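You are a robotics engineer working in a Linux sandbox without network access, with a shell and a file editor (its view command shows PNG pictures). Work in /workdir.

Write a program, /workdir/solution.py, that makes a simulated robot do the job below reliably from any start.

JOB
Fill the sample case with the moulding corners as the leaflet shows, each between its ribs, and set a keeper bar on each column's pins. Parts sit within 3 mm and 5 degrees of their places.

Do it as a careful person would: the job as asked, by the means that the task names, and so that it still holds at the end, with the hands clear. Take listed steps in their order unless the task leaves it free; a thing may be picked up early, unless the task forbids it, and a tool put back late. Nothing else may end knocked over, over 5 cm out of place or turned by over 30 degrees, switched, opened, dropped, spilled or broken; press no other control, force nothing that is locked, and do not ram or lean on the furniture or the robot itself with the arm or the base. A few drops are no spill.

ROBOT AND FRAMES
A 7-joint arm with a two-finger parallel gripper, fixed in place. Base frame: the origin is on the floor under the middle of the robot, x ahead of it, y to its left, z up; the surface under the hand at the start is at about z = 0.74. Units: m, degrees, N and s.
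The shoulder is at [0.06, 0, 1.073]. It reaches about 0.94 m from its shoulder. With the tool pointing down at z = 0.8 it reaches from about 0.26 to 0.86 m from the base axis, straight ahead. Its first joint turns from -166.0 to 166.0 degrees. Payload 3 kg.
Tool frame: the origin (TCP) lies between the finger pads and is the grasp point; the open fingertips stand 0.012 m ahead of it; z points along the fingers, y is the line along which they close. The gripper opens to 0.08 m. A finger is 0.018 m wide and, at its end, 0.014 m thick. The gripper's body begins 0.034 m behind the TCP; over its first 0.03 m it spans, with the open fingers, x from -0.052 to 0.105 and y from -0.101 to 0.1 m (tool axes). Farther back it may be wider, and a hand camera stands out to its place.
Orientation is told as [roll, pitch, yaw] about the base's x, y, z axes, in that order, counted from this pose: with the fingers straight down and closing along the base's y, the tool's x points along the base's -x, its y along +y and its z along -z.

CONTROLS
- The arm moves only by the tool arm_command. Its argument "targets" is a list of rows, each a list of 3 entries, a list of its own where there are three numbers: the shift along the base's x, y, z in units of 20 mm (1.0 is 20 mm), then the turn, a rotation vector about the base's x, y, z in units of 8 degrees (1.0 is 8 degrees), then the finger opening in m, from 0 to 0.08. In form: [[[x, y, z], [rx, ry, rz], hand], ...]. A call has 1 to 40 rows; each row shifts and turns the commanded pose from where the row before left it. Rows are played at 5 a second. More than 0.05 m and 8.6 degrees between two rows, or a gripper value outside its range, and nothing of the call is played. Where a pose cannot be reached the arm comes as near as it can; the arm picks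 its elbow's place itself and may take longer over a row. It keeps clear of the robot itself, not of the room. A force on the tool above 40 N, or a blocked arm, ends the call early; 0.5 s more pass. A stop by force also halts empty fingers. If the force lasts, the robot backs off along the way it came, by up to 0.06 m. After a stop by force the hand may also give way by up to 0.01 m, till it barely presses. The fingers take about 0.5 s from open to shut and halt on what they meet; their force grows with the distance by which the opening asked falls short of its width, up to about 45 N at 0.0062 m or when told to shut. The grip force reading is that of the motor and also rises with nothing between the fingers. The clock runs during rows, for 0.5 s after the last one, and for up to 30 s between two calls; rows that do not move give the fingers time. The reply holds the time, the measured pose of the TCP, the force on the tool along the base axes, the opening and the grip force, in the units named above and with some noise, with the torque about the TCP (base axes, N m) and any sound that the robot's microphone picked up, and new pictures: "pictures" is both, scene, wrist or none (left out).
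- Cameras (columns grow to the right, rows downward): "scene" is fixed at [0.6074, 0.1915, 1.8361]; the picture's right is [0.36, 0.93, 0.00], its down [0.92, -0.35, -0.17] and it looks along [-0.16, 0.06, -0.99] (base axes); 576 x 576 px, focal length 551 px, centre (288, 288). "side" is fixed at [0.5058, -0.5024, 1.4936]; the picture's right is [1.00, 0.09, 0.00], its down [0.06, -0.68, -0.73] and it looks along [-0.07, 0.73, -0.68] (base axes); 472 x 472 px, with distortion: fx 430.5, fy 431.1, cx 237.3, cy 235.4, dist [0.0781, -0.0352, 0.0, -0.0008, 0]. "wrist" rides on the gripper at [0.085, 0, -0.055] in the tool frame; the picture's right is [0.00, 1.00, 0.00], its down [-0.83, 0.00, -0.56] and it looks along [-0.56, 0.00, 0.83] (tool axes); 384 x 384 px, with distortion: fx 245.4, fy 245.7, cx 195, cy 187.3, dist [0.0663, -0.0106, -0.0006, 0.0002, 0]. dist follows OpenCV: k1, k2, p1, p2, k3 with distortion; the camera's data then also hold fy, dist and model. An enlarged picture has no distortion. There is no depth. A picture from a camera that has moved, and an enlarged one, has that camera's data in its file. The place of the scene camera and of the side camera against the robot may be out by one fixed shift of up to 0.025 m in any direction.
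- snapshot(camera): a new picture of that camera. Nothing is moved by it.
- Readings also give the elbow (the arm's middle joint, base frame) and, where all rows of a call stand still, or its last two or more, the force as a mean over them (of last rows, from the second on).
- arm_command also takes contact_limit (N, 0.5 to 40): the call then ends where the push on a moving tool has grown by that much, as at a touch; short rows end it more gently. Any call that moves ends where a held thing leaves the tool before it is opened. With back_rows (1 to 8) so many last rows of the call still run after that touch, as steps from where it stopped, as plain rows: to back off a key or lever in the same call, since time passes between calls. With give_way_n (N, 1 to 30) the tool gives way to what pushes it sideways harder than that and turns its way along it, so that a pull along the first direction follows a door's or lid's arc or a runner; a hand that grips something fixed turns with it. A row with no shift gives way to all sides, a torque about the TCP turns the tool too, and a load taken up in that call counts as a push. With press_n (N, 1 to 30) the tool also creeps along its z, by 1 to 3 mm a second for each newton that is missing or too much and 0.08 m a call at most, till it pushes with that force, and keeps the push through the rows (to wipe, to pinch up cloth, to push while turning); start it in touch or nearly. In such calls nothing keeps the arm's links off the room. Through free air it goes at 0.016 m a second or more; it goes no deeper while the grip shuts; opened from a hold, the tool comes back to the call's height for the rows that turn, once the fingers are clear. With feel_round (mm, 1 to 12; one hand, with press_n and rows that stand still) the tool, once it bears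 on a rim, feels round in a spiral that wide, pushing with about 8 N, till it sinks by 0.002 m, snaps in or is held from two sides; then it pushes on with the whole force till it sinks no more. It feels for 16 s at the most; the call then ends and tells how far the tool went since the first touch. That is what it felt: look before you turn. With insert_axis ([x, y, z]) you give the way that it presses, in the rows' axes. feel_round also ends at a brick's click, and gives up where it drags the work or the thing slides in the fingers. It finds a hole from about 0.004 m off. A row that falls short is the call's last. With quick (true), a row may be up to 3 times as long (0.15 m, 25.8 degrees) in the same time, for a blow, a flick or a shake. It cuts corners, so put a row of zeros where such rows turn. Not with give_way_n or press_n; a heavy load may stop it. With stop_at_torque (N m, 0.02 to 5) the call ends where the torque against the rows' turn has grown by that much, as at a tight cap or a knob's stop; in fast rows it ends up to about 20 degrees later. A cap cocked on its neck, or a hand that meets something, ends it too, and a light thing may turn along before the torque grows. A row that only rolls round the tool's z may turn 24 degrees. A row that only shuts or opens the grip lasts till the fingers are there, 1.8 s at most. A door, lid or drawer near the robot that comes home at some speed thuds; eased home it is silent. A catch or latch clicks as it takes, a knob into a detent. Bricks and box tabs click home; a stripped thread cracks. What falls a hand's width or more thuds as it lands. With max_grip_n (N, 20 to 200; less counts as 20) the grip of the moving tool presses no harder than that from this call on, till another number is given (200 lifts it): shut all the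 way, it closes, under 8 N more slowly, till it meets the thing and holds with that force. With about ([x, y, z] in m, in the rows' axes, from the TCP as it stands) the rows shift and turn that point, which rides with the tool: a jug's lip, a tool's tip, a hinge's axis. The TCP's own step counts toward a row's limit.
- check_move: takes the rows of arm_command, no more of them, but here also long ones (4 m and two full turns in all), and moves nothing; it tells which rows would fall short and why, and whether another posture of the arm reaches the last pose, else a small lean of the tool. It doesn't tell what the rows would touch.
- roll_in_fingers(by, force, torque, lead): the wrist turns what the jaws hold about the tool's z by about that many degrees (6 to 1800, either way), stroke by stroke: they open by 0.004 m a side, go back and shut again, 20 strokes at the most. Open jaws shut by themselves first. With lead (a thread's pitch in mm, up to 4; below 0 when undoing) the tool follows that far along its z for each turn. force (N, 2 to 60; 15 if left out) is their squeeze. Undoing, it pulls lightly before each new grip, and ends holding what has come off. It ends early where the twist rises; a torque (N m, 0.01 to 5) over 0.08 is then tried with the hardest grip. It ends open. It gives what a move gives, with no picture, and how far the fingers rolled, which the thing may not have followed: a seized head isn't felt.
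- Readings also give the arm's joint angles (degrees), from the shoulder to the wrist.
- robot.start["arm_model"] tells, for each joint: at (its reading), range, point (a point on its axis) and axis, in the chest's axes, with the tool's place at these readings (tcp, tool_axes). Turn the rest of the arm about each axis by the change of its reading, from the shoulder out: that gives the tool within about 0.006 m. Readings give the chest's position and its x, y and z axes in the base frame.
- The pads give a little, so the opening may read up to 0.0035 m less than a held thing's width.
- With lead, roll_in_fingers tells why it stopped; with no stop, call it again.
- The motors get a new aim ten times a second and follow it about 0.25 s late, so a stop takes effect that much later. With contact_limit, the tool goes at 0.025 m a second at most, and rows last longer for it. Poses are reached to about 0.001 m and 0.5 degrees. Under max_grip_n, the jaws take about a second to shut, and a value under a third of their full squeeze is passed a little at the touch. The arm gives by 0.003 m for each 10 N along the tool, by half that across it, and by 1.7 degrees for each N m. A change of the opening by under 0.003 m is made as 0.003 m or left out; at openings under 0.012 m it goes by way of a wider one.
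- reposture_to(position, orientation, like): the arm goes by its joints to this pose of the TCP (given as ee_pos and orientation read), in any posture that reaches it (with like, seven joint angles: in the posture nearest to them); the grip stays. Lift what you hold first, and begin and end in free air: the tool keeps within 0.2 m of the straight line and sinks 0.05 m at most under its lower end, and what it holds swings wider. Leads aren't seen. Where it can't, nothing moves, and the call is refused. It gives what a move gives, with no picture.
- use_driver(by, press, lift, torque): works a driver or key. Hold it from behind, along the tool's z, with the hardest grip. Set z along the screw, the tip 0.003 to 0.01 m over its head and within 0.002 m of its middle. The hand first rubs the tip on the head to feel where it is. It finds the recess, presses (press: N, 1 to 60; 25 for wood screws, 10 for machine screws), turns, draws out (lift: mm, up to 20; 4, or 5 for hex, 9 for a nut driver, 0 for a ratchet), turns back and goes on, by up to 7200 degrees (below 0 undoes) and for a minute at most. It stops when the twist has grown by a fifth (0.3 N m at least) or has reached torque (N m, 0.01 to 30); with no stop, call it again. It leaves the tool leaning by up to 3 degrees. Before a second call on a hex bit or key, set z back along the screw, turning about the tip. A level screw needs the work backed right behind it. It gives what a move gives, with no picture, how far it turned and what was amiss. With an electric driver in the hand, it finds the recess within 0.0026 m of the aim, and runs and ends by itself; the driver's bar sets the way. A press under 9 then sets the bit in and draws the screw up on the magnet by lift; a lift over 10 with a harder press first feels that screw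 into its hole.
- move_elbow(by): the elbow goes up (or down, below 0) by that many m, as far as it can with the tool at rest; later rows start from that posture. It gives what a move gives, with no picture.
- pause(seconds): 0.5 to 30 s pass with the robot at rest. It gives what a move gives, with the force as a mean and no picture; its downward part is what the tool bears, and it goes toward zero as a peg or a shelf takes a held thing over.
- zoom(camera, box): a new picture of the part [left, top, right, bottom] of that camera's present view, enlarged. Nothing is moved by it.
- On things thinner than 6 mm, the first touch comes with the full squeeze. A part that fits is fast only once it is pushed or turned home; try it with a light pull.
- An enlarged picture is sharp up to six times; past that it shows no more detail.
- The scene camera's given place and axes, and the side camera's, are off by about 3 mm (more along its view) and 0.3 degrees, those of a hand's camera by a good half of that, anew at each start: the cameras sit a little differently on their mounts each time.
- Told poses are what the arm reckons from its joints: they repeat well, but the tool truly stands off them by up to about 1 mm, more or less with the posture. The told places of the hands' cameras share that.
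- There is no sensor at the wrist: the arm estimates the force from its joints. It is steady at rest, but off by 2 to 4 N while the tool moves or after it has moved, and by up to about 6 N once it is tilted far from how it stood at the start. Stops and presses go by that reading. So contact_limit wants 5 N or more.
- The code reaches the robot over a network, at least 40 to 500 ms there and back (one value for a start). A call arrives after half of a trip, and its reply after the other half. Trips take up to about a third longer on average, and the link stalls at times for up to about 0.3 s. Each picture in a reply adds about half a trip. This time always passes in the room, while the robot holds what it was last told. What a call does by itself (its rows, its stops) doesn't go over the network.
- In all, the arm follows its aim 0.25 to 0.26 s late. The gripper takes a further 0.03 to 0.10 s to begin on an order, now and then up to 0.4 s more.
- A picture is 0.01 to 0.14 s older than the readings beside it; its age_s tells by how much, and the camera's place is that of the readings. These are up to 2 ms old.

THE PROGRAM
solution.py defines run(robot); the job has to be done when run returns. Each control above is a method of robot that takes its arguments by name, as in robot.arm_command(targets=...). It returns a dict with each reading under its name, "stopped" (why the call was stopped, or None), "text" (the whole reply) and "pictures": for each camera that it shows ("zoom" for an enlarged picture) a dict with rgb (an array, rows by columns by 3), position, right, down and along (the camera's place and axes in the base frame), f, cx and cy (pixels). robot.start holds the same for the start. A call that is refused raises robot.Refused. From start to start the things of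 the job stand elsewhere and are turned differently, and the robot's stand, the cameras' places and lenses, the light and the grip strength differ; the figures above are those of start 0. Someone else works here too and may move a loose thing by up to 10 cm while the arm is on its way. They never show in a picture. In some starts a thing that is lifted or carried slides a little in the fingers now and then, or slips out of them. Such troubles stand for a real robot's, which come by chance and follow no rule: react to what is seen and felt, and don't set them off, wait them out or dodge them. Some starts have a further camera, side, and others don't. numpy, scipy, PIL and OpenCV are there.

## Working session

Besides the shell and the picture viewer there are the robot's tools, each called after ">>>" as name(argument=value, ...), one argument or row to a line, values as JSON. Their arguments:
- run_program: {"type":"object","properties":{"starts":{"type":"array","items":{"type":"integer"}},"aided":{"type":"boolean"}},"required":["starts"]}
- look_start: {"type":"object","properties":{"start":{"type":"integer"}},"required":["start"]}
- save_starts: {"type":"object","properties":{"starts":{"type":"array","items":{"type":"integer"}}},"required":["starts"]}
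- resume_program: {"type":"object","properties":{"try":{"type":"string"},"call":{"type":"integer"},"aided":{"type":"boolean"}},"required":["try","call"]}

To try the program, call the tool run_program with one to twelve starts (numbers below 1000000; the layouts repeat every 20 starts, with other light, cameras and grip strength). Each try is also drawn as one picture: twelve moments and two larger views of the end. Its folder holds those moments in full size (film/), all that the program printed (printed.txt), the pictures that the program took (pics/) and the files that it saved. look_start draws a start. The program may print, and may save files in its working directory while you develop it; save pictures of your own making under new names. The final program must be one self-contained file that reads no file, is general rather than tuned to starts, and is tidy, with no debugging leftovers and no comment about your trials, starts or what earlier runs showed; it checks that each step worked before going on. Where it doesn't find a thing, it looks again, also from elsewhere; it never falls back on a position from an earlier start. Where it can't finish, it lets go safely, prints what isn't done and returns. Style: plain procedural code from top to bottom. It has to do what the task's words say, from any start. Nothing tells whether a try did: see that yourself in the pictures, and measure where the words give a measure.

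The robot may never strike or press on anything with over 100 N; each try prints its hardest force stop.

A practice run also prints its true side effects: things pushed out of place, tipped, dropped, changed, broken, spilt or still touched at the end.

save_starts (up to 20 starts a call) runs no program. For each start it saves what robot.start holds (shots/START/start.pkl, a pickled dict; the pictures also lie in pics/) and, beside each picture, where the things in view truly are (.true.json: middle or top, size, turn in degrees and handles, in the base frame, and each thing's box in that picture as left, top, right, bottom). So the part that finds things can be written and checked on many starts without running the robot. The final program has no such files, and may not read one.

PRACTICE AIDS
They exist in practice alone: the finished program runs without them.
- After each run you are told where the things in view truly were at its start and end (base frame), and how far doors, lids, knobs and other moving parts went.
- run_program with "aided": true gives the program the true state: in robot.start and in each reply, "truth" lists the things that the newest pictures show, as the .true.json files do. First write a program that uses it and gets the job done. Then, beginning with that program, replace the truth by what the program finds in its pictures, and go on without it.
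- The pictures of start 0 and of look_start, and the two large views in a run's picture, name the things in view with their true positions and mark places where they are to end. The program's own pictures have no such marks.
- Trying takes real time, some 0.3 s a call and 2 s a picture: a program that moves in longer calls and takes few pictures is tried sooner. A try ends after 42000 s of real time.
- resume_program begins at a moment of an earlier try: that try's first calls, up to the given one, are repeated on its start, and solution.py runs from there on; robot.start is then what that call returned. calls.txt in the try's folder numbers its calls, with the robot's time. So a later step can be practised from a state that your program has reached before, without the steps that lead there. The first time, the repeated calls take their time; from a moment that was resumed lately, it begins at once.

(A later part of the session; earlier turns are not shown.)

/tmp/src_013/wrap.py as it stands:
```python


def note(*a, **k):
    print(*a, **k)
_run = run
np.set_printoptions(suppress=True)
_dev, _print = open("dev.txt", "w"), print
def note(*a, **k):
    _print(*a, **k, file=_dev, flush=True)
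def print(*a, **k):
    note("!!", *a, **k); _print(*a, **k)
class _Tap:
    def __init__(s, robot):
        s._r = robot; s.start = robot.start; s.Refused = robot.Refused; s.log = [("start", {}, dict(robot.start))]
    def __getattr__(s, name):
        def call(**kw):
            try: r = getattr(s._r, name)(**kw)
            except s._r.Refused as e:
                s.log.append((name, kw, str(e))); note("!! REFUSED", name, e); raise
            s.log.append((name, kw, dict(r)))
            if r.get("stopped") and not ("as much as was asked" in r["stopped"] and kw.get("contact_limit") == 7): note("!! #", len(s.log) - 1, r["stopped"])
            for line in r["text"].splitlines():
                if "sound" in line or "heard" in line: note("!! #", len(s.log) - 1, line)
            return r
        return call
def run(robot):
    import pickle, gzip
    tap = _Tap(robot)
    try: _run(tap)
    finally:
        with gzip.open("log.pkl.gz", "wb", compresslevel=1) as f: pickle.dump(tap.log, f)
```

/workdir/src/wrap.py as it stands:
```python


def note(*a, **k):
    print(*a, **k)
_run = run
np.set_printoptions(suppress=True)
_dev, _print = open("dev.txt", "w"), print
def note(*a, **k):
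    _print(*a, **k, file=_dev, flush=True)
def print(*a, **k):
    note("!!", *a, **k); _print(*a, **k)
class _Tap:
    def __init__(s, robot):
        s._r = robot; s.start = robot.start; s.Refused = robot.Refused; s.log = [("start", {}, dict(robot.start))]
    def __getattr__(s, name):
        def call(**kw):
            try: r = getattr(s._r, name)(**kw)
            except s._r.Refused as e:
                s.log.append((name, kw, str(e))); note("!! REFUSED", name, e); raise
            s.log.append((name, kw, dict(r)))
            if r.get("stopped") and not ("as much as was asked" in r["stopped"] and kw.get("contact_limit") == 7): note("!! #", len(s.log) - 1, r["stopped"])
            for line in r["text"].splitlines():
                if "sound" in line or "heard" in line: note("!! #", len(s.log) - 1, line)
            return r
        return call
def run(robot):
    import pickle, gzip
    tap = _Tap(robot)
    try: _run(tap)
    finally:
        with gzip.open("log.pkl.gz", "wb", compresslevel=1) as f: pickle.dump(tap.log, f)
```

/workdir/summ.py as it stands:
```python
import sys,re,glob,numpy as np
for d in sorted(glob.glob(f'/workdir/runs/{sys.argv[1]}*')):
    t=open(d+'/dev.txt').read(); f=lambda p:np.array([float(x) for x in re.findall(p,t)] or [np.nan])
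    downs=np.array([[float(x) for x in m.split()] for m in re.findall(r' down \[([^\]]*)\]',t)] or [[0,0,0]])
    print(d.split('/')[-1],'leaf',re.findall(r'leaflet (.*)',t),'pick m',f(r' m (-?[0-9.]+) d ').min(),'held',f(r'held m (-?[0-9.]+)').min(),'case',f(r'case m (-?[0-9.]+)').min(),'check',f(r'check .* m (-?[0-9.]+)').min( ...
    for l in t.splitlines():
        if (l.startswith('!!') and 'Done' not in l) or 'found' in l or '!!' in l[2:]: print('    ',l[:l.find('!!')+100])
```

```bash
cd /workdir && python summ.py 022 | grep -v unwound | head -120; cat build.sh
```

```text
022_start40 leaf ['1.55 True'] pick m 0.52 held 0.53 case 0.4 check 0.42 off 1.5 steer 0.8 descents 18 blocked 0 
022_start41 leaf ['1.56 True'] pick m 0.58 held 0.36 case 0.36 check 0.42 off 2.1 steer 0.8 descents 18 blocked 0 
     !! round black corner: the jaws closed to 0 mm
        found [ 162.4 -270.7  -10.5] yaw 134.9 tilt 1.3 0.67 0.86
     !! # 229 stopped in row 19: the held thing left the tool; the commanded pose is now the measured one
     !! stepped white corner: it slipped out of the fingers
        found [123.8  39.4  15.6] yaw 127.8 tilt 1.3 0.53 0.88
022_start46 leaf ['0.8 True'] pick m 0.57 held 0.38 case 0.42 check 0.37 off 1.2 steer 0.8 descents 18 blocked 0 
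     !! # 136 stopped in row 6: the force on the tool changed by as much as was asked; the commanded pose
     !! round brown corner: the fingers met something on the way down
        found [-109.4  271.3   -9.4] yaw 130.6 tilt 0.6 0.66 0.52
022_start48 leaf ['1.58 True'] pick m 0.58 held 0.4 case 0.39 check 0.39 off 2.6 steer 0.7 descents 18 blocked 0 
     !! flat black corner: it has slid too far in the fingers
        found [-28.6 220.  -12.1] yaw 136.5 tilt 3.8 0.73 0.64
     !! # 161 stopped in row 5: the held thing left the tool; the commanded pose is now the measured one
     !! round brown corner: it slipped out of the fingers
        found [-64.4 219.2 -10.6] yaw 133.9 tilt 0.2 0.68 0.56
     !! stepped black corner: it has slid too far in the fingers
        found [-89.6 222.5 -10.9] yaw 134.7 tilt 0.8 0.65 0.82
     !! # 365 stopped in row 9: the held thing left the tool; the commanded pose is now the measured one
     !! keeper bar for the flat column: it slipped out of the fingers
        found [  0.2 351.  -10.7] yaw 0.0 tilt 11.2 0.82 0.84
     !! # 378 stopped in row 9: the force on the tool changed by as much as was asked; the commanded pose
     !! keeper bar for the flat column: the fingers met something on the way down
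        found [ -0.  350.4 -10.6] yaw -0.1 tilt 7.1 0.82 0.84
022_start51 leaf ['1.62 True'] pick m 0.55 held 0.53 case 0.4 check 0.42 off 1.7 steer 0.8 descents 18 blocked 0 
022_start52 leaf ['1.58 True'] pick m 0.56 held 0.4 case 0.41 check 0.4 off 2.4 steer 0.8 descents 19 blocked 1 
022_start53 leaf ['1.6 True'] pick m 0.58 held 0.49 case 0.37 check 0.42 off 2.0 steer 0.8 descents 18 blocked 0 
     !! round red corner: the jaws closed to 0 mm
        found [  30.1 -278.6   -9.5] yaw -45.7 tilt 0.9 0.77 0.93
022_start54 leaf ['1.58 True'] pick m 0.6 held 0.55 case 0.43 check 0.41 off 1.2 steer 0.8 descents 18 blocked 0 
     !! # 192 stopped in row 5: the held thing left the tool; the commanded pose is now the measured one
     !! round white corner: it slipped out of the fingers
        found [-140.7 -333.3   -9.3] yaw -44.6 tilt 0.2 0.79 0.88
     !! # 242 stopped in row 5: the held thing left the tool; the commanded pose is now the measured one
     !! stepped gold corner: it slipped out of the fingers
        found [  -2.3 -265.1  -10.1] yaw 137.5 tilt 0.2 0.73 0.89
#!/bin/bash
cd /workdir
if [ "$1" = final ]; then cat src/[1-9]_*.py | grep -v '#DEV$' > solution.py; else cat src/[1-9]_*.py src/wrap.py > solution.py; fi
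if [ "$1" = stress ]; then cat src/stress.py >> solution.py; fi
python -c "import ast;ast.parse(open('solution.py').read())"; wc -l solution.py
```

```bash
cd /workdir && ./build.sh final && wc -l solution.py && sed -n 1,420p solution.py
```

```text
1104 solution.py
1104 solution.py
"""Fill the sample case with the moulding corners as the leaflet shows, then set the keeper bars.

Poses are 4 x 4 matrices and lengths are in metres.
Case frame: middle of the felt, x the way the ribs point, y to the left, z up.
Corner frame: underside of the outer point, x and y along the two legs, z up.
Bar frame: middle of the underside, x along the bar, z up.
"""
from contextlib import suppress
from itertools import combinations, permutations, product
from types import SimpleNamespace

import cv2
import numpy as np
from numpy.linalg import inv, norm
from scipy.optimize import least_squares
from scipy.spatial import cKDTree
from scipy.spatial.transform import Rotation

PROFILES = ("flat", "round", "stepped")  # the case's columns, left to right
WIDTH = {"flat": 0.014, "round": 0.018, "stepped": 0.022, "bar": 0.013}
LEG = 0.062
ROWS = 5
COLUMN_PITCH, ROW_PITCH, FIRST_ROW = 0.100, 0.048, 0.124
RIB_OFFSET = 0.00235  # from a seated corner's side to the middle of the rib
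RIB_TOP, WALL_TOP = 0.006, 0.008
PIN_X, POST_TOP, PIN_TOP = 0.143, 0.018, 0.031
BAR_HALF, BAR_HEIGHT, HOLE_RADIUS = 0.152, 0.010, 0.0035
MAT_Z = -0.010  # the case stands on the mat
EDGE_STEP = 0.002  # between the points along a model's edges
CELL = 0.002  # of the plans in which things are looked for
SQUARE = np.array([(1, 1, 0), (-1, 1, 0), (-1, -1, 0), (1, -1, 0)])

# Colours as multiples of the brightness round about, white-balanced on the felt.
PALETTE = {"black": (0.5, 0.48, 0.46), "white": (1.9, 1.82, 1.71), "gold": (1.75, 1.33, 0.39),
           "red": (1.6, 0.54, 0.5), "brown": (0.82, 0.57, 0.44),
           "wood": (1.5, 1.2, 0.78), "mat": (1, 1.05, 0.9), "felt": (1, 1, 1)}
COLOURS = list(PALETTE)

LEVELS = (MAT_Z - 0.003, 0.003, 0.017)  # where a thing may lie: mat or table, felt or ribs, other things
GOOD_MATCH, FAIR_MATCH = 0.4, 0.3  # of edges, to find a thing and to follow it

TOOL_DOWN = np.diag([-1.0, 1.0, -1.0, 1.0])
OPEN = 0.08
PAD = 0.007  # from the TCP to the spot where the pads hold a thing
TRAVEL = 0.080  # height of the empty hand over the felt
LENS, GAZE = np.array([0.085, 0.0, -0.055]), np.array([-0.56, 0.0, 0.83])  # hand camera, tool frame
HAND_BOXES = np.array([[(-0.052, -0.101, -0.1), (0.052, 0.101, -0.034)],  # the gripper's body
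                       [(0.052, -0.05, -0.1), (0.105, 0.05, -0.040)]])  # the camera
HAND_POINTS = np.array([point for box in HAND_BOXES for point in product(*np.linspace(*box, 4).T)])


class Setback(Exception):
    """A step has not worked and can be tried again."""


class Unfinished(Exception):
    """The job cannot go on."""


# ---------------------------------------------------------------- poses

def pose(position=(0, 0, 0), yaw=0.0, pitch=0.0, roll=0.0):
    matrix = np.eye(4)
    matrix[:3, :3] = Rotation.from_euler("xyz", [roll, pitch, yaw], degrees=True).as_matrix()
    matrix[:3, 3] = position
    return matrix


def nudge(twist):
    """The pose for a shift (three numbers) and a rotation vector (three more)."""
    matrix = np.eye(4)
    matrix[:3, :3] = Rotation.from_rotvec(twist[3:]).as_matrix()
    matrix[:3, 3] = twist[:3]
    return matrix


def apply(matrix, points):
    return np.asarray(points) @ matrix[:3, :3].T + matrix[:3, 3]


def raised(matrix, by):
    return pose((0, 0, by)) @ matrix


def heading(matrix):
    return np.degrees(np.arctan2(matrix[1, 0], matrix[0, 0]))


def tilt(matrix):
    return np.degrees(np.arccos(np.clip(matrix[2, 2], -1, 1)))


def roll_of(tool):
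    """The roll about the tool's x that would make its jaws close level."""
    return np.degrees(np.arctan2(tool[2, 1], -tool[2, 2]))


def angle_between(a, b):
    return np.degrees(Rotation.from_matrix(a[:3, :3].T @ b[:3, :3]).magnitude())


# ---------------------------------------------------------------- shapes

def skin(rings):
    """The outward-facing triangles of a surface through a row of closed rings."""
    rings = np.asarray(rings, float)
    a, b = rings[:-1], rings[1:]
    a2, b2 = np.roll(a, -1, 1), np.roll(b, -1, 1)
    faces = np.concatenate([np.stack([a, a2, b2], 2), np.stack([a, b2, b], 2)]).reshape(-1, 3, 3)
    faces = faces[norm(np.cross(faces[:, 1] - faces[:, 0], faces[:, 2] - faces[:, 0]), axis=1) > 1e-12]
    return faces if np.linalg.det(faces).sum() > 0 else faces[:, ::-1]


def mitred(section, length):
    """Two legs of this cross-section (inward, up), joined at a right angle."""
    core = [tuple(np.mean(section, 0))] * len(section)
    return skin([[(length, v, z) for v, z in core], [(length, v, z) for v, z in section],
                 [(v, v, z) for v, z in section],
                 [(v, length, z) for v, z in section], [(v, length, z) for v, z in core]])


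def turned(section):
    """A round body from (radius, height) pairs."""
    angles = np.linspace(0, 2 * np.pi, 16, endpoint=False)
    return skin([[(r * np.cos(a), r * np.sin(a), z) for a in angles] for r, z in section])


def boxed(section):
    """A rectangular body from (half length, half width, height) triples."""
    return skin([[(x, y, z), (-x, y, z), (-x, -y, z), (x, -y, z)] for x, y, z in section])


def shape_of(faces):
    """A mesh with points along its edges, each with the edge's direction and two face normals."""
    normals = np.cross(faces[:, 1] - faces[:, 0], faces[:, 2] - faces[:, 0])
    normals /= norm(normals, axis=1, keepdims=True)
    first_side, samples = {}, []
    for face, normal in zip(faces.round(7), normals):
        for a, b in zip(face, np.roll(face, -1, 0)):
            first_side[(*a, *b)] = normal
            other = first_side.get((*b, *a))
            if other is not None and normal @ other < 0.9995:
                count = max(1, round(norm(b - a) / EDGE_STEP))
                samples += [(a + (b - a) * (k + 0.5) / count, (b - a) / norm(b - a), normal, other)
                            for k in range(count)]
    points, directions, left, right = np.array(samples).transpose(1, 0, 2)
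    return SimpleNamespace(faces=faces, points=points, directions=directions, left=left, right=right,
                           middle=points.mean(0))


def slot(column, row):
    return pose((FIRST_ROW - row * ROW_PITCH, (1 - column) * COLUMN_PITCH, 0), 135)


def ribs():
    """Each rib's slot, its distance inward from the corner's outer side, and its length."""
    for (column, profile), row in product(enumerate(PROFILES), range(ROWS)):
        yield slot(column, row), -RIB_OFFSET, 0.030
        yield slot(column, row), WIDTH[profile] + RIB_OFFSET, 0.045


def build_shapes():
    tops = {"flat": [(0.014, 0.0157), (0, 0.0157)],
            "round": [(0.009 + 0.009 * np.cos(a), 0.0105 + 0.0065 * np.sin(a)) for a in np.linspace(0, np.pi, 9)],
            "stepped": [(0.022, 0.0104), (0.015, 0.0104), (0.015, 0.0137), (0.008, 0.0137), (0.008, 0.017),
                        (0, 0.017)]}
    shapes = {}
    for profile, top in tops.items():
        w = WIDTH[profile]
        rebate = [(0, 0), (w - 0.004, 0), (w - 0.004, 0.003), (w, 0.003)]
        shapes[profile] = shape_of(mitred(rebate + top, LEG))

    x, y = BAR_HALF, WIDTH["bar"] / 2
    hole_rim = turned([(HOLE_RADIUS, BAR_HEIGHT - 1e-4), (HOLE_RADIUS, BAR_HEIGHT + 1e-5), (0, BAR_HEIGHT + 1e-5)])
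    bar = [boxed([(0, 0, 0), (x, y, 0), (x, y, BAR_HEIGHT), (0, 0, BAR_HEIGHT)])]
    shapes["bar"] = shape_of(np.concatenate(bar + [hole_rim + (end, 0, 0) for end in (PIN_X, -PIN_X)]))

    case = [boxed([(0, 0, MAT_Z), (0.162, 0.158, MAT_Z), (0.162, 0.158, WALL_TOP), (0.156, 0.152, WALL_TOP),
                   (0.156, 0.152, 0), (0, 0, 0)])]
    roof = [(-0.0015, 0), (0.0015, 0), (0.0015, 0.0048), (0, RIB_TOP), (-0.0015, 0.0048)]
    case += [apply(at, mitred([(inward + v, z) for v, z in roof], length)) for at, inward, length in ribs()]
    pin = turned([(0, 0), (0.006, 0), (0.006, POST_TOP), (0.0025, POST_TOP), (0.0025, PIN_TOP - 0.0016),
                  (0.0014, PIN_TOP), (0, PIN_TOP)])
    case += [pin + (end, side * COLUMN_PITCH, 0) for end, side in product((PIN_X, -PIN_X), (1, 0, -1))]
    shapes["case"] = shape_of(np.concatenate(case))
    return shapes


SHAPES = build_shapes()


def footprint(kind):
    w = WIDTH[kind]
    if kind == "bar":
        return SQUARE * (BAR_HALF, w / 2, 0)
    return np.array([(0, 0, 0), (LEG, 0, 0), (LEG, w, 0), (w, w, 0), (w, LEG, 0), (0, LEG, 0)])


def spine(kind):
    """Points along the middle of a thing, just under its top."""
    if kind == "bar":
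        return [(x, 0, BAR_HEIGHT - 0.002) for x in np.linspace(-0.135, 0.135, 12)]
    v = WIDTH[kind] / 2
    return [point for u in np.linspace(0.01, 0.055, 6) for point in ((u, v, 0.013), (v, u, 0.013))]


def mesh_of(thing):
    return apply(thing.at, SHAPES[thing.kind].faces)


def middle_of(kind, at):
    return apply(at, footprint(kind).mean(0))


def mismatch(kind, a, b, axes=3):
    """The most that any corner of the outline differs between two poses; with two axes, as seen from above."""
    return norm((apply(a, footprint(kind)) - apply(b, footprint(kind)))[:, :axes], axis=1).max()


def finger_faces(opening):
    """A generous hull round both fingers, in the tool frame."""
    section = [(0, 0.007, 0.007, 0.0135), (0.0105, -0.001, 0.0155, 0.0135), (0.012, -0.001, 0.018, -0.007),
               (0.014, 0.002, 0.032, -0.045), (0, 0.007, 0.007, -0.045)]
    return np.concatenate([skin([[(end * x, side * (opening / 2 + y), z)
                                  for end, y in ((1, inner), (-1, inner), (-1, outer), (1, outer))]
                                 for x, inner, outer, z in section]) for side in (1, -1)])


# ---------------------------------------------------------------- pictures

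def view_of(picture, mount=np.eye(4)):
    """A picture with its camera and its colour gradients."""
    camera = np.eye(4)
    axes = np.stack([picture["right"], picture["down"], picture["along"]], 1)
    camera[:3, :3], camera[:3, 3] = Rotation.from_matrix(axes).as_matrix(), picture["position"]
    rgb = np.asarray(picture["rgb"], np.float32)
    opponent = cv2.GaussianBlur(rgb @ np.float32([[0.33, 1, 0.5], [0.34, -1, 0.5], [0.33, 0, -1]]), (0, 0), 0.7)
    dx, dy = cv2.Sobel(opponent, -1, 1, 0) / 8, cv2.Sobel(opponent, -1, 0, 1) / 8
    contrast = norm(np.hypot(dx, dy), axis=2) / (cv2.GaussianBlur(rgb.mean(2), (0, 0), 1.5) + 15)
    return SimpleNamespace(rgb=rgb, camera=camera @ mount, fingers=np.empty((0, 3, 3)),
                           dx=dx, dy=dy, edges=np.log(0.03 + contrast),
                           focal=np.array([picture["f"], picture.get("fy", picture["f"])]),
                           centre=np.array([picture["cx"], picture["cy"]]) - 0.5,
                           lens=picture.get("dist", np.zeros(5)))


def project(view, points):
    local = apply(inv(view.camera), points)
    depth = np.maximum(local[..., 2], 1e-3)
    x, y = local[..., 0] / depth, local[..., 1] / depth
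    k1, k2, p1, p2, k3 = view.lens
    r = np.minimum(x * x + y * y, 2)
    gain = 1 + r * (k1 + r * (k2 + r * k3))
    bent = [x * gain + 2 * p1 * x * y + p2 * (r + 2 * x * x), y * gain + 2 * p2 * x * y + p1 * (r + 2 * y * y)]
    return np.stack(bent, -1) * view.focal + view.centre


def sample(image, pixels):
    """The image's values at a grid of pixel positions."""
    return cv2.remap(image, np.float32(pixels), None, cv2.INTER_CUBIC, borderMode=cv2.BORDER_REPLICATE)


def in_sight(view, points, faces):
    """Which points lie in the picture and behind none of these triangles or the fingers."""
    pixels = project(view, points)
    seen = (pixels.min(1) > 3) & (pixels.max(1) < len(view.rgb) - 4)
    eye = view.camera[:3, 3]
    faces = np.concatenate([view.fingers, *faces]) - eye
    faces = faces[np.linalg.det(faces) < -1e-13]
    rays = points[seen] - eye
    a, b, c = np.float32(inv(faces).transpose(2, 0, 1)) @ np.float32(rays.T)
    seen[seen] = ~((a >= 0) & (b >= 0) & (c >= 0) & (a + b + c > 1 + 0.0004 / norm(rays, axis=1))).any(0)
    return seen


def visible_edges(view, shape, at, blockers=(), creases=True):
    """The points and directions of the shape's edges that the view shows."""
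    to_eye = apply(inv(at), view.camera[:3, 3]) - shape.points
    left, right = (to_eye * shape.left).sum(1) > 0, (to_eye * shape.right).sum(1) > 0
    sharp = (shape.left * shape.right).sum(1) < 0.75
    keep = (left ^ right) | (left & right & sharp & creases)
    keep[keep] = in_sight(view, apply(at, shape.points[keep]), [apply(at, shape.faces), *blockers])
    return shape.points[keep], shape.directions[keep]


def find_edges(view, at, points, directions, reach):
    """Across each model edge: its normal in the picture, the way to the best edge found, and a weight."""
    pixels = project(view, apply(at, points))
    along = project(view, apply(at, points + 1e-4 * directions)) - pixels
    along /= norm(along, axis=1, keepdims=True) + 1e-12
    normals = along[:, ::-1] * (-1, 1)
    steps = np.arange(-reach - 1, reach + 1.01, 0.5)
    slope = 0
    for shift in (-1.5, 0, 1.5):
        line = (pixels + shift * along)[:, None] + steps[:, None] * normals[:, None]
        slope += sample(view.dx, line) * normals[:, :1, None] + sample(view.dy, line) * normals[:, 1:, None]
    strength = norm(slope, axis=2) / 3
    before, here, after = strength[:, :-2], strength[:, 1:-1], strength[:, 2:]
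    merit = ((here >= before) & (here > after) & (here > 0.8)) * np.sqrt(here) * np.exp(-(steps[1:-1] / reach) ** 2)
    best = np.arange(len(points)), merit.argmax(1)
    fraction = 0.25 * (before - after)[best] / np.minimum((before - 2 * here + after)[best], -1e-6)
    weights = (merit[best] > 0) * np.minimum(here[best] / 4, 1)
    return normals, steps[1:-1][best[1]] + np.clip(fraction, -0.25, 0.25), weights


def edge_match(view, at, points, directions):
    """The correlation between the model's edges and the picture's, in a band round the former."""
    ends = project(view, apply(at, points[:, None] + directions[:, None] * [[-EDGE_STEP / 2], [EDGE_STEP / 2]]))
    drawn = cv2.polylines(np.zeros(view.edges.shape, np.uint8), np.int32(ends * 16), False, 255, 1, cv2.LINE_AA, 4)
    band = cv2.dilate(drawn, np.ones((7, 7), np.uint8)) > 0
    return np.corrcoef(np.minimum(cv2.GaussianBlur(drawn, (0, 0), 1.2), 100)[band], view.edges[band])[0, 1]


def fit(views, kind, guess, slack, reaches, pivot=None, blockers=()):
    """Fit a shape's edges to the views. Returns its pose and how well the edges match (up to 1).

    slack is how far the guess may be off, along and about the pivot's axes (mm and degrees);
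    reaches are the pixels to search in each round; blockers are meshes that may hide the shape.
    """
    shape = SHAPES[kind]
    pivot = guess @ pose(shape.middle) if pivot is None else pivot
    offset = inv(pivot) @ guess
    scale = np.r_[np.array(slack[:3]) / 1000, np.radians(slack[3:])]
    if kind == "bar" and len(views) == 1:
        scale[3] = 0  # too narrow for one view to show a roll about its length
    change, at = np.zeros(6), guess
    for turn, reach in enumerate(reaches):
        if turn % 2 == 0:
            edges = [(view, *visible_edges(view, shape, at, blockers, creases=kind != "case")) for view in views]
            edges = [(view, points, directions) for view, points, directions in edges if len(points) >= 40]
            if not edges:
                return guess, 0.0
        varied = [pivot @ nudge((change + 1e-3 * axis) * scale) @ offset for axis in np.eye(6)]
        rows = []
        for view, points, directions in edges:
            normals, gaps, weights = find_edges(view, at, points, directions, reach)
            shifts = project(view, [apply(other, points) for other in varied]) - project(view, apply(at, points))
            rows.append(np.c_[(shifts * normals).sum(2).T / 1e-3, gaps, weights])
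        rows = np.concatenate(rows)
        slopes, gaps, weights, step = rows[:, :6], rows[:, 6], rows[:, 7], np.zeros(6)
        for spread in np.linspace(reach, reach / 3, 6):
            weighted = slopes.T * weights / (1 + ((gaps - slopes @ step) / spread) ** 2) ** 2 / reach ** 2
            step = np.linalg.solve(weighted @ slopes + np.eye(6), weighted @ gaps - change)
        change += step
        at = pivot @ nudge(change * scale) @ offset
    counts = [len(points) for _, points, _ in edges]
    return at, np.dot([edge_match(view, at, *edge) for view, *edge in edges], counts) / max(sum(counts), 110)


def follow(views, kind, expected, alternatives, slack, **options):
    """Fit a thing where it is expected; a freer fit from another pose wins only if it is clearly better."""
    at, match = fit(views, kind, expected, (0.5, 0.5, 0.4, 0.3, 0.4, 0.5), (3, 2, 1.5, 1.5), **options)
    fits = [fit(views, kind, guess, slack, (10, 8, 5, 3, 2, 1.5), **options) for guess in alternatives]
    rival = max(fits, key=lambda entry: entry[1])
    return rival if rival[1] > match + 0.04 else (at, match)


def grid(middle, half_x, half_y, cell=CELL):
    """Level points: columns run along x, rows along y."""
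    x, y = np.meshgrid(np.arange(-half_x, half_x, cell), np.arange(-half_y, half_y, cell))
    return np.stack([x, y, 0 * x], -1) + middle


def drawing(outlines, yaw, radius, cell=CELL):
    """Turned outlines in the sixteenths of a cell that OpenCV draws with, for a pattern of this radius."""
    return [np.int32((apply(pose(yaw=yaw), outline)[:, :2] / cell + radius) * 16) for outline in outlines]


def spot_case(view, around, half):
    """The case's rough pose, from the pattern of its wooden ribs and walls; None if it is not distinct."""
    def thin_lines(image):
        return cv2.GaussianBlur(image, (0, 0), 1) - cv2.GaussianBlur(image, (0, 0), 2.5)

    radius, cell = 80, 0.003
    points = grid(around, half, half, cell)
    plan = sample(view.rgb, project(view, points))
    wood = np.clip(100 * thin_lines((plan[..., 0] - plan[..., 2]) / (plan.sum(2) + 60)), -1, 1)
    lines = [apply(at, [(length, v, 0), (v, v, 0), (v, length, 0)]) for at, v, length in ribs()]
    lines.append(SQUARE[[0, 1, 2, 3, 0]] * (0.159, 0.155, 0))
    matches = []
    for yaw in np.arange(0, 360, 1.5):
        pattern = np.zeros((2 * radius + 1, 2 * radius + 1), np.uint8)
        cv2.polylines(pattern, drawing(lines, yaw, radius, cell), False, 255, 1, cv2.LINE_AA, 4)
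        pattern = thin_lines(np.float32(pattern))
        _, score, _, (x, y) = cv2.minMaxLoc(cv2.matchTemplate(wood, pattern / abs(pattern).sum(), cv2.TM_CCORR))
        matches.append((score, yaw, points[y + radius, x + radius]))
    score, yaw, middle = max(matches)
    rival = max(other for other, turn, _ in matches if abs((turn - yaw + 180) % 360 - 180) > 20)
    return raised(pose(middle, yaw), -0.004) if score > max(0.15, 1.4 * rival) else None


def colour_shares(rgb, balance):
    """For each pixel, how far it belongs to each colour of the palette."""
    def tint(colours):
        r, g, b = np.moveaxis(np.log(np.maximum(np.float32(colours), 0) + 0.1), -1, 0)
        return np.stack([(r + g + b) / 1.2, 1.3 * np.arcsinh((r - g) / 0.1), 1.5 * np.arcsinh((b - g) / 0.15)], -1)

    level = cv2.GaussianBlur(np.float32(cv2.medianBlur(np.uint8(rgb.mean(2)), 101)), (0, 0), 15) + 1
    relative = cv2.GaussianBlur(rgb, (0, 0), 1) / balance / level[..., None]
    likeness = np.exp(-2 * norm(tint(relative)[:, :, None] - tint(list(PALETTE.values())), axis=3))
    return likeness / likeness.sum(2, keepdims=True)


def cover(view, faces):
    """Which pixels these triangles cover."""
    mask = np.zeros(view.edges.shape, np.uint8)
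    for triangle in np.int32(project(view, faces)):
        cv2.fillConvexPoly(mask, triangle, 1)
    return cv2.dilate(mask, None) > 0


def colour_plan(views, points, colour, things):
    """How far a grid of points shows this colour, apart from the things that have been found.

    Views from straight above count less, as they glare.
    """
    k, plan = COLOURS.index(colour), 0
    known = [mesh_of(thing) for thing in things if thing.colour == colour and not thing.lost]
    for view in views:
        shares = view.colours * ~cover(view, view.fingers)[..., None]
```

```bash
cd /workdir && sed -n 420,780p solution.py
```

```text
        shares = view.colours * ~cover(view, view.fingers)[..., None]
        for faces in known:
            shares[cover(view, faces)] = [name == "mat" for name in COLOURS]
        rays = points - view.camera[:3, 3]
        slant = np.degrees(np.arctan2(norm(rays[..., :2], axis=2), -rays[..., 2]))
        weights = np.exp(-((slant - 30) / 18) ** 2)
        plan += cv2.remap(shares, np.float32(project(view, points)), None, cv2.INTER_LINEAR) * weights[..., None]
    leading = plan[..., :ROWS].argmax(2) == k if k < ROWS else True
    return np.float32(leading * plan[..., k] / (plan.sum(2) + 0.01))


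def peaks_of(scores, least):
    """The rows and columns of the local maxima, highest first."""
    peaks = np.argwhere((scores == cv2.dilate(scores, np.ones((5, 5), np.uint8))) & (scores > least))
    return sorted(map(tuple, peaks), key=lambda peak: -scores[peak])


def spot_corners(share, points):
    """The poses of the middles of L-shaped patches in one colour's plan, the clearest first."""
    outline, radius = footprint("round") - footprint("round").mean(0), 28
    share = cv2.morphologyEx(share, cv2.MORPH_TOPHAT, np.ones((19, 19), np.uint8))
    patterns, scores = [], []
    for yaw in range(0, 360, 5):
        inside = np.zeros((2 * radius + 1, 2 * radius + 1), np.uint8)
        cv2.fillPoly(inside, drawing([outline], yaw, radius), 1, shift=4)
        around = cv2.dilate(inside, np.ones((7, 7), np.uint8)) - inside
        patterns.append(inside)
        scores.append(cv2.filter2D(share, -1, inside / inside.sum() - around / around.sum(),
                                   borderType=cv2.BORDER_CONSTANT))
    turns, taken, spots = np.argmax(scores, 0), np.pad(np.zeros(share.shape, np.uint8), radius), []
    for row, column in peaks_of(np.max(scores, 0), 0.15):
        inside = patterns[turns[row, column]]
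        patch = taken[row:row + len(inside), column:column + len(inside)]
        if (patch & inside).sum() < 0.35 * inside.sum():
            patch |= inside
            spots.append(pose(points[row, column], 5 * turns[row, column]))
    return spots


def spot_bars(wood, points):
    """The poses of strips of wood with a hole at either end, the clearest first."""
    rim = np.uint8(abs(norm(np.mgrid[-3:4, -3:4], axis=0) * CELL - 0.0048) < 0.001)
    holes = cv2.erode(wood, rim) - wood
    spots = []
    for a, b in combinations(peaks_of(holes, 0.02)[:60], 2):
        way = points[b] - points[a]
        strip = wood[tuple(np.int32(np.linspace(a, b, 40) + 0.5).T)].mean()
        if abs(norm(way) - 2 * PIN_X) < 0.012 and strip > 0.35:
            spots.append((strip * min(holes[a], holes[b]), points[a] + way / 2, np.arctan2(way[1], way[0])))
    return [pose(middle, np.degrees(yaw)) for _, middle, yaw in sorted(spots, key=lambda spot: -spot[0])]


def read_panel(panel, balance):
    """The colours by column in a picture of the case at 2 mm a pixel, and their lead over the next best order."""
    shares = colour_shares(panel, balance)
    certainty, colours = np.inf, []
    for column, profile in enumerate(PROFILES):
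        v = WIDTH[profile] / 2
        legs = [point for u in (0.035, 0.042, 0.049) for point in ((u, v, 0), (v, u, 0))]
        x, y, _ = np.int32([apply(slot(column, row), legs) / 0.002 + (81.5, 79.5, 0) for row in range(ROWS)]).T
        votes = shares[y, x, :ROWS].mean(0)
        orders = sorted((votes[range(ROWS), order].sum(), order) for order in permutations(range(ROWS)))
        (second, _), (best, chosen) = orders[-2:]
        certainty = min(certainty, best - second)
        colours.append([COLOURS[k] for k in chosen])
    return certainty, colours


def read_panels(rgb, balance):
    """The clearest picture of the filled case on the leaflet: its certainty, its colours and its outline.

    The hand camera sees the leaflet upside down, with the case's near left corner at the top right.
    """
    rgb = np.asarray(rgb, np.float32)
    grey = cv2.GaussianBlur(rgb[..., 2], (0, 0), 1)
    paper = cv2.morphologyEx(grey, cv2.MORPH_CLOSE, np.ones((len(grey) * 3 // 4,) * 2, np.uint8))
    readings = [(0, None, None)]
    for darkness in (0.5, 0.6, 0.7, 0.8):
        ink = cv2.morphologyEx(np.uint8(grey < darkness * paper), cv2.MORPH_OPEN, np.ones((3, 3), np.uint8))
        for contour in cv2.findContours(ink, cv2.RETR_LIST, cv2.CHAIN_APPROX_SIMPLE)[0]:
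            hull = cv2.convexHull(contour)
            outline = np.float32(cv2.approxPolyDP(hull, 0.03 * cv2.arcLength(hull, True), True))[:, 0]
            if len(outline) == 4 and cv2.contourArea(outline) > 2500:
                outline = np.roll(outline, -np.argmax(outline @ (1, -1)), 0)
                warp = cv2.getPerspectiveTransform(outline, np.float32([(0, 158), (162, 158), (162, 0), (0, 0)]))
                readings.append((*read_panel(cv2.warpPerspective(rgb, warp, (162, 158)), balance), outline))
    return max(readings, key=lambda reading: reading[0])


# ---------------------------------------------------------------- moving

def take_reading(job, reply):
    roll, pitch, yaw = reply["orientation"]
    job.tool = pose(reply["ee_pos"], yaw, pitch, roll) @ TOOL_DOWN
    job.width, job.joints = reply["gripper_width"], reply["joint angles"]


def wrist_turn(job, tool):
    """The tool's heading from the arm's, counted through the range of the last joint, and the arm's."""
    x, y, _ = tool[:3, 3] - job.shoulder
    bearing = np.degrees(np.arctan2(y, x))
    return (heading(tool @ TOOL_DOWN) - bearing + 135) % 360 - 135, bearing


def span(job, tool):
    """The distance from the shoulder to the wrist."""
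    local = apply(inv(tool), job.shoulder)
    return np.hypot(norm(local[:2]) - norm(job.wrist[:2]), local[2] - job.wrist[2])


def reachable(job, tool):
    """Whether the arm gets there without being stretched, folded up or at the end of its last joint."""
    return 0.19 < span(job, tool) < job.arm_length - 0.015 and -105 < wrist_turn(job, tool)[0] < 195


def straight_line(job, start, goal, step):
    """The poses that lead from one to the other, the wrist turning the way that its range allows."""
    def coordinates(tool):
        roll, pitch, _ = Rotation.from_matrix((tool @ TOOL_DOWN)[:3, :3]).as_euler("xyz", degrees=True)
        return np.r_[tool[:3, 3], sum(wrist_turn(job, tool)), pitch, roll]

    a, b = coordinates(start), coordinates(goal)
    count = int(max(norm((b - a)[:3]) / step, norm((b - a)[3:]) / 7)) + 1
    return [pose(c[:3], *c[3:]) @ TOOL_DOWN for c in np.linspace(a, b, count + 1)[1:]]


def move(job, *goals, step=0.025, opening=None, **options):
    """Go through these poses in straight lines. Returns whether the hand got there."""
    job.opening = job.opening if opening is None else opening
    path = [job.aim]
    for goal in goals:
        path += straight_line(job, path[-1], goal, step)
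    path.append(path[-1])
    rows = [[((b - a)[:3, 3] / 0.02).tolist(),
             (Rotation.from_matrix(b[:3, :3] @ a[:3, :3].T).as_rotvec(degrees=True) / 8).tolist(),
             float(job.opening)] for a, b in zip(path, path[1:])]
    for first in range(0, len(rows), 40):
        reply = job.robot.arm_command(targets=rows[first:first + 40], **options)
        take_reading(job, reply)
        if reply["stopped"]:
            break
    error = inv(path[-1]) @ job.tool
    if reply["stopped"] or norm(error[:3, 3]) > 0.005:
        job.aim = job.tool
        return False
    # Rows count from the commanded pose, which is not told: take it as halfway between aim and reading.
    job.aim = path[-1] @ nudge(np.r_[error[:3, 3], Rotation.from_matrix(error[:3, :3]).as_rotvec()] / 2)
    return True


def at_height(job, tool, height):
    return raised(tool, job.case[2, 3] + height - tool[2, 3])


def rise(job, height=TRAVEL):
    if job.tool[2, 3] < job.case[2, 3] + height - 0.005:
        move(job, raised(job.aim, 0.005), at_height(job, job.aim, height), step=0.015)


def unwind(job):
    """The upper arm twists little by little: straighten it, high over the case, before a joint runs out."""
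    if abs(job.joints[2]) > 50:
        rise(job, 0.12)
        tool = job.case @ pose((-0.02, 0, 0.2)) @ TOOL_DOWN
        move(job, tool, step=0.04)
        turn, bearing = wrist_turn(job, tool)
        with suppress(job.robot.Refused):
            take_reading(job, job.robot.reposture_to(
                position=tool[:3, 3].tolist(), orientation=[0.0, 0.0, float(heading(job.case))],
                like=[float(angle) for angle in (bearing, 10, 0, 130, 0, 40, -turn)]))
        job.aim = job.tool


def look(job):
    """A view from the hand camera, with its colours and the fingers that cover part of it."""
    view = view_of(job.robot.snapshot(camera="wrist")["pictures"]["wrist"], job.mount)
    view.colours = colour_shares(view.rgb, job.balance)
    view.fingers = apply(job.tool, finger_faces(job.width))
    return view


def look_at(job, *sights):
    """Views with the empty hand; a sight is a point of the case frame, a distance, a yaw and a pitch."""
    rise(job)
    unwind(job)
    views = []
    for point, distance, yaw, pitch in sights:
        tools = [pose(apply(job.case, point), heading(job.case) + yaw, pitch + change)
                 @ TOOL_DOWN @ pose(-LENS - distance * GAZE) for change in sorted(range(-40, 25, 5), key=abs)]
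        tools = [tool for tool in tools if reachable(job, tool) and clear_of_backdrop(job, tool)]
        if tools and move(job, tools[0], step=0.04, opening=OPEN):
            views.append(look(job))
    return views


def clear_of_backdrop(job, tool):
    """Whether the hand keeps off the leaflet, which leans back behind the case, and the carton beside it."""
    x, y, z = apply(inv(job.case) @ tool, HAND_POINTS).T
    in_leaflet = (x > 0.2 + 0.55 * z) & (abs(y) < 0.26) & (z < 0.27)
    in_carton = (x > 0.19) & (y > 0.2) & (z < 0.034)
    return not (in_leaflet | in_carton).any()


# ---------------------------------------------------------------- finding things

def locate_case(job):
    """Find the case from afar, then from close by. If that fails, swing the arm aside and look again."""
    pictures = job.robot.start["pictures"]
    for bearing in (None, 0, 50, -30):
        if bearing is not None:
            move(job, pose(yaw=bearing) @ pose((0.42, 0, 1.06), pitch=-15) @ TOOL_DOWN)
            pictures = {name: job.robot.snapshot(camera=name)["pictures"][name] for name in pictures}
        for picture in pictures.values():
            job.case = spot_case(view_of(picture), (0.3, 0, 0.765), 0.9)
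            views = [] if job.case is None else look_at(job, ((0.02, 0, 0), 0.30, 0, 20))
            guess = spot_case(views[0], raised(job.case, 0.004)[:3, 3], 0.32) if views else None
            if guess is not None:
                job.case, match = fit(views, "case", guess, (5, 5, 10, 1, 1, 2), (5, 4, 3, 2, 2, 1.5))
                if match > 0.4:
                    return views[0]
    raise Unfinished("the sample case is nowhere to be seen")


def calibrate(job, overview):
    """See the case from several sides and solve for its pose and for how the hand camera sits on its mount."""
    felt = np.median(sample(overview.rgb, project(overview, apply(job.case, grid(0, 0.12, 0.12)))), (0, 1))
    job.balance = felt / felt.mean()
    views = [overview] + look_at(job, ((0.06, 0.03, 0), 0.17, -50, 0), ((-0.05, 0, 0), 0.16, 0, 20),
                                 ((0, -0.05, 0), 0.17, 50, 0), ((0, 0.05, 0), 0.17, 130, 0))
    told = [view.camera for view in views]
    level = pose(job.case[:3, 3], heading(job.case))
    scale = np.array([0.002] * 3 + [0.004] * 3 + [0.01] * 3 + [0.002, 0.002, 0.02])

    def errors(change, targets):
        job.mount, job.case = nudge((change * scale)[:6]), level @ nudge((change * scale)[6:])
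        for view, camera in zip(views, told):
            view.camera = camera @ job.mount
        return np.concatenate([change] + [(project(view, apply(job.case, points)) - pixels).ravel() * weight
                                          for view, points, pixels, weight in targets])

    for reach in (8, 5, 3):
        targets, matches = [], []
        for view in views:
            at, match = fit([view], "case", job.case, (4, 4, 4, 1, 1, 1), (reach, reach, 4, 3, 2, 1.5))
            points = visible_edges(view, SHAPES["case"], at)[0][::20]
            targets.append((view, points, project(view, apply(at, points)), 8 * match ** 2 / len(points) ** 0.5))
            matches.append(match)
        errors(least_squares(errors, np.zeros(12), args=[targets]).x, targets)
    if len(views) < 3 or np.median(matches) < 0.4:
        raise Unfinished("the ribs of the case cannot be made out")


def read_leaflet(job):
    """The colours of each column from far to near, read twice: from the whole leaflet and enlarged."""
    for y, distance, pitch in ((0, 0.32, -20), (-0.06, 0.30, -10), (0.06, 0.30, -20), (0, 0.38, -25)):
        for view in look_at(job, ((0.27, y, 0.09), distance, 0, pitch)):
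            _, colours, outline = read_panels(view.rgb, job.balance)
            if colours:
                middle, half = outline.mean(0), 0.75 * np.ptp(outline, axis=0).max()
                box = np.clip(np.r_[middle - half, middle + half], 0, len(view.rgb)).astype(int).tolist()
                enlarged = job.robot.zoom(camera="wrist", box=box)["pictures"]["zoom"]
                certainty, again, _ = read_panels(enlarged["rgb"], job.balance)
                if certainty > 0.3 and again == colours:
                    return colours
    raise Unfinished("the leaflet cannot be read")


def meshes_near(job, point, but):
    """The meshes of the things round a point, which may hide something there."""
    return [mesh_of(other) for other in job.things if other is not but and not other.lost
            and (other.kind == "bar" or norm(middle_of(other.kind, other.at) - point) < 0.16)]


def guesses(job, views, things, middle, halves, levels):
    """Rough poses for those things that are lost, from the colours in a part of the case frame at these heights."""
    lost = [thing for thing in things if thing.lost]
    for level, colour in product(levels if views else (), {thing.colour for thing in lost}):
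        points = grid((*middle[:2], level), *halves)
        plan = colour_plan(views, apply(job.case, points + (0, 0, 0.01)), colour, job.things)
        plan[(points[..., 0] > 0.21) & (points[..., 1] > -0.24)] = 0  # the leaflet and the carton
        spots = spot_bars(plan, points) if colour == "wood" else spot_corners(plan, points)
        for thing, spot in product(lost, spots[:7]):
            if thing.colour == colour:
                yield thing, job.case @ spot @ pose(-footprint(thing.kind).mean(0))


def identify(job, views, candidates, tumbled, least=GOOD_MATCH):
    """Fit the lost things from these rough poses and note each where its shape and colour match best."""
    slack, reaches, slants = (5, 5, 1, 1, 1, 5), (6, 5, 4, 3, 2, 2, 1.5, 1.5), [0]
    if tumbled:
        slack, reaches, slants = (15, 15, 15, 25, 25, 20), (14, 12, 10, 8, 6, 5, 4, 3, 2, 1.5), [0, -18, 18]
    fits = []
    for (thing, rough), pitch, roll in product(candidates, slants, slants):
        middle = SHAPES[thing.kind].middle
        guess = rough @ pose(middle, 0, pitch, roll) @ pose(-middle)
        if thing.kind != "bar" or pitch == 0:
            blockers = meshes_near(job, guess[:3, 3], thing)
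            fits.append((*fit(views, thing.kind, guess, slack, reaches, blockers=blockers), thing))
    for at, match, thing in sorted(fits, key=lambda entry: -entry[1]):
        if thing.lost and match > least + 0.15 * (thing.kind == "bar"):  # any straight edge half matches a bar
            if colour_plan(views, apply(at, [spine(thing.kind)]), thing.colour, job.things).mean() > 0.16:
                backward = thing.kind == "bar" and at[:3, 0] @ job.case[:3, 0] < 0
                thing.at, thing.lost = at @ pose(yaw=180 * backward), False


def survey(job, turn):
    """Look over the mat for the lost things; from the second turn on also round it and from other sides."""
    places = [(-0.09, 0.3), (0.02, 0.3), (0.13, 0.3), (0.13, -0.3), (0.02, -0.3), (-0.09, -0.3)]
    if turn:
        places = [(x * sign, y) for y, sign in ((0.42, 1), (0.22, -1), (0, 1), (-0.22, -1), (-0.42, 1))
                  for x in (-0.13, 0, 0.13)]
    views = look_at(job, *[((x, y, 0), 0.24, (0, 35, -35)[turn % 3], 15) for x, y in places])
    candidates = guesses(job, views, job.things, (0, 0), (0.31, 0.6), LEVELS if turn else [MAT_Z])
    identify(job, views, candidates, tumbled=turn > 0)


def search(job, thing):
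    """Find a thing again: round the place where it was last, then everywhere."""
    thing.lost = True
    if thing.at is not None:
        middle = middle_of(thing.kind, inv(job.case) @ thing.at) * (1, 1, 0)
        if thing.kind == "bar":
            sights = [(middle + (x, 0, 0), 0.25, yaw, 15)
                      for x, yaw in ((-0.1, -35), (-0.06, 35), (0.1, 35), (0.14, -35))]
        else:
            sights = [(middle, 0.22, yaw, 10) for yaw in (-55, 15, 85)]
        views = look_at(job, *sights)
        candidates = [(thing, thing.at), *guesses(job, views, job.things, middle, (0.26, 0.2), LEVELS)]
        identify(job, views, candidates, tumbled=True)
    for turn in (1, 2, 3):
        if thing.lost:
            survey(job, turn)
    if thing.lost:
        raise Unfinished(f"the {thing.name} is nowhere to be seen")


# ---------------------------------------------------------------- choosing a grip

def grips(kind):
    """Tool poses in the thing's frame, each with a cost. The camera should overlook the point or a hole."""
    w = WIDTH[kind]
    if kind == "bar":
        holds = [(100 * abs(u - 0.073) + yaw / 180, (end * u, 0, 0.0145), yaw)
                 for u in (0.073, 0.06, 0.1) for end, yaw in ((-1, 0), (1, 180))]
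    else:
        holds = [(300 * abs(u - 0.042) + flip / 60, position, yaw + flip)
                 for u, flip in product((0.042, 0.047, 0.052, 0.037), (0, 180))
                 for position, yaw in (((u, w / 2, 0.0175), 0), ((w / 2, u, 0.0175), 90))]
    for (cost, position, yaw), lean in product(holds, range(-35, 21, 5)):
        yield cost + abs(lean) / 5, raised(pose(position, yaw, lean), 0.00012 * abs(lean)) @ TOOL_DOWN


def finger_room(job, tool, kind, obstacles):
    """How far each finger can stand off the thing at this pose; below zero where the hand does not fit."""
    if not (reachable(job, tool) and reachable(job, at_height(job, tool, TRAVEL)) and clear_of_backdrop(job, tool)):
        return -1
    if apply(inv(job.case) @ tool, HAND_POINTS)[:, 2].min() < 0.005:
        return -1
    local = apply(inv(tool), obstacles)
    if any(((local > low) & (local < high)).all(1).any() for low, high in HAND_BOXES + [[-0.002], [0.002]]):
        return -1
```

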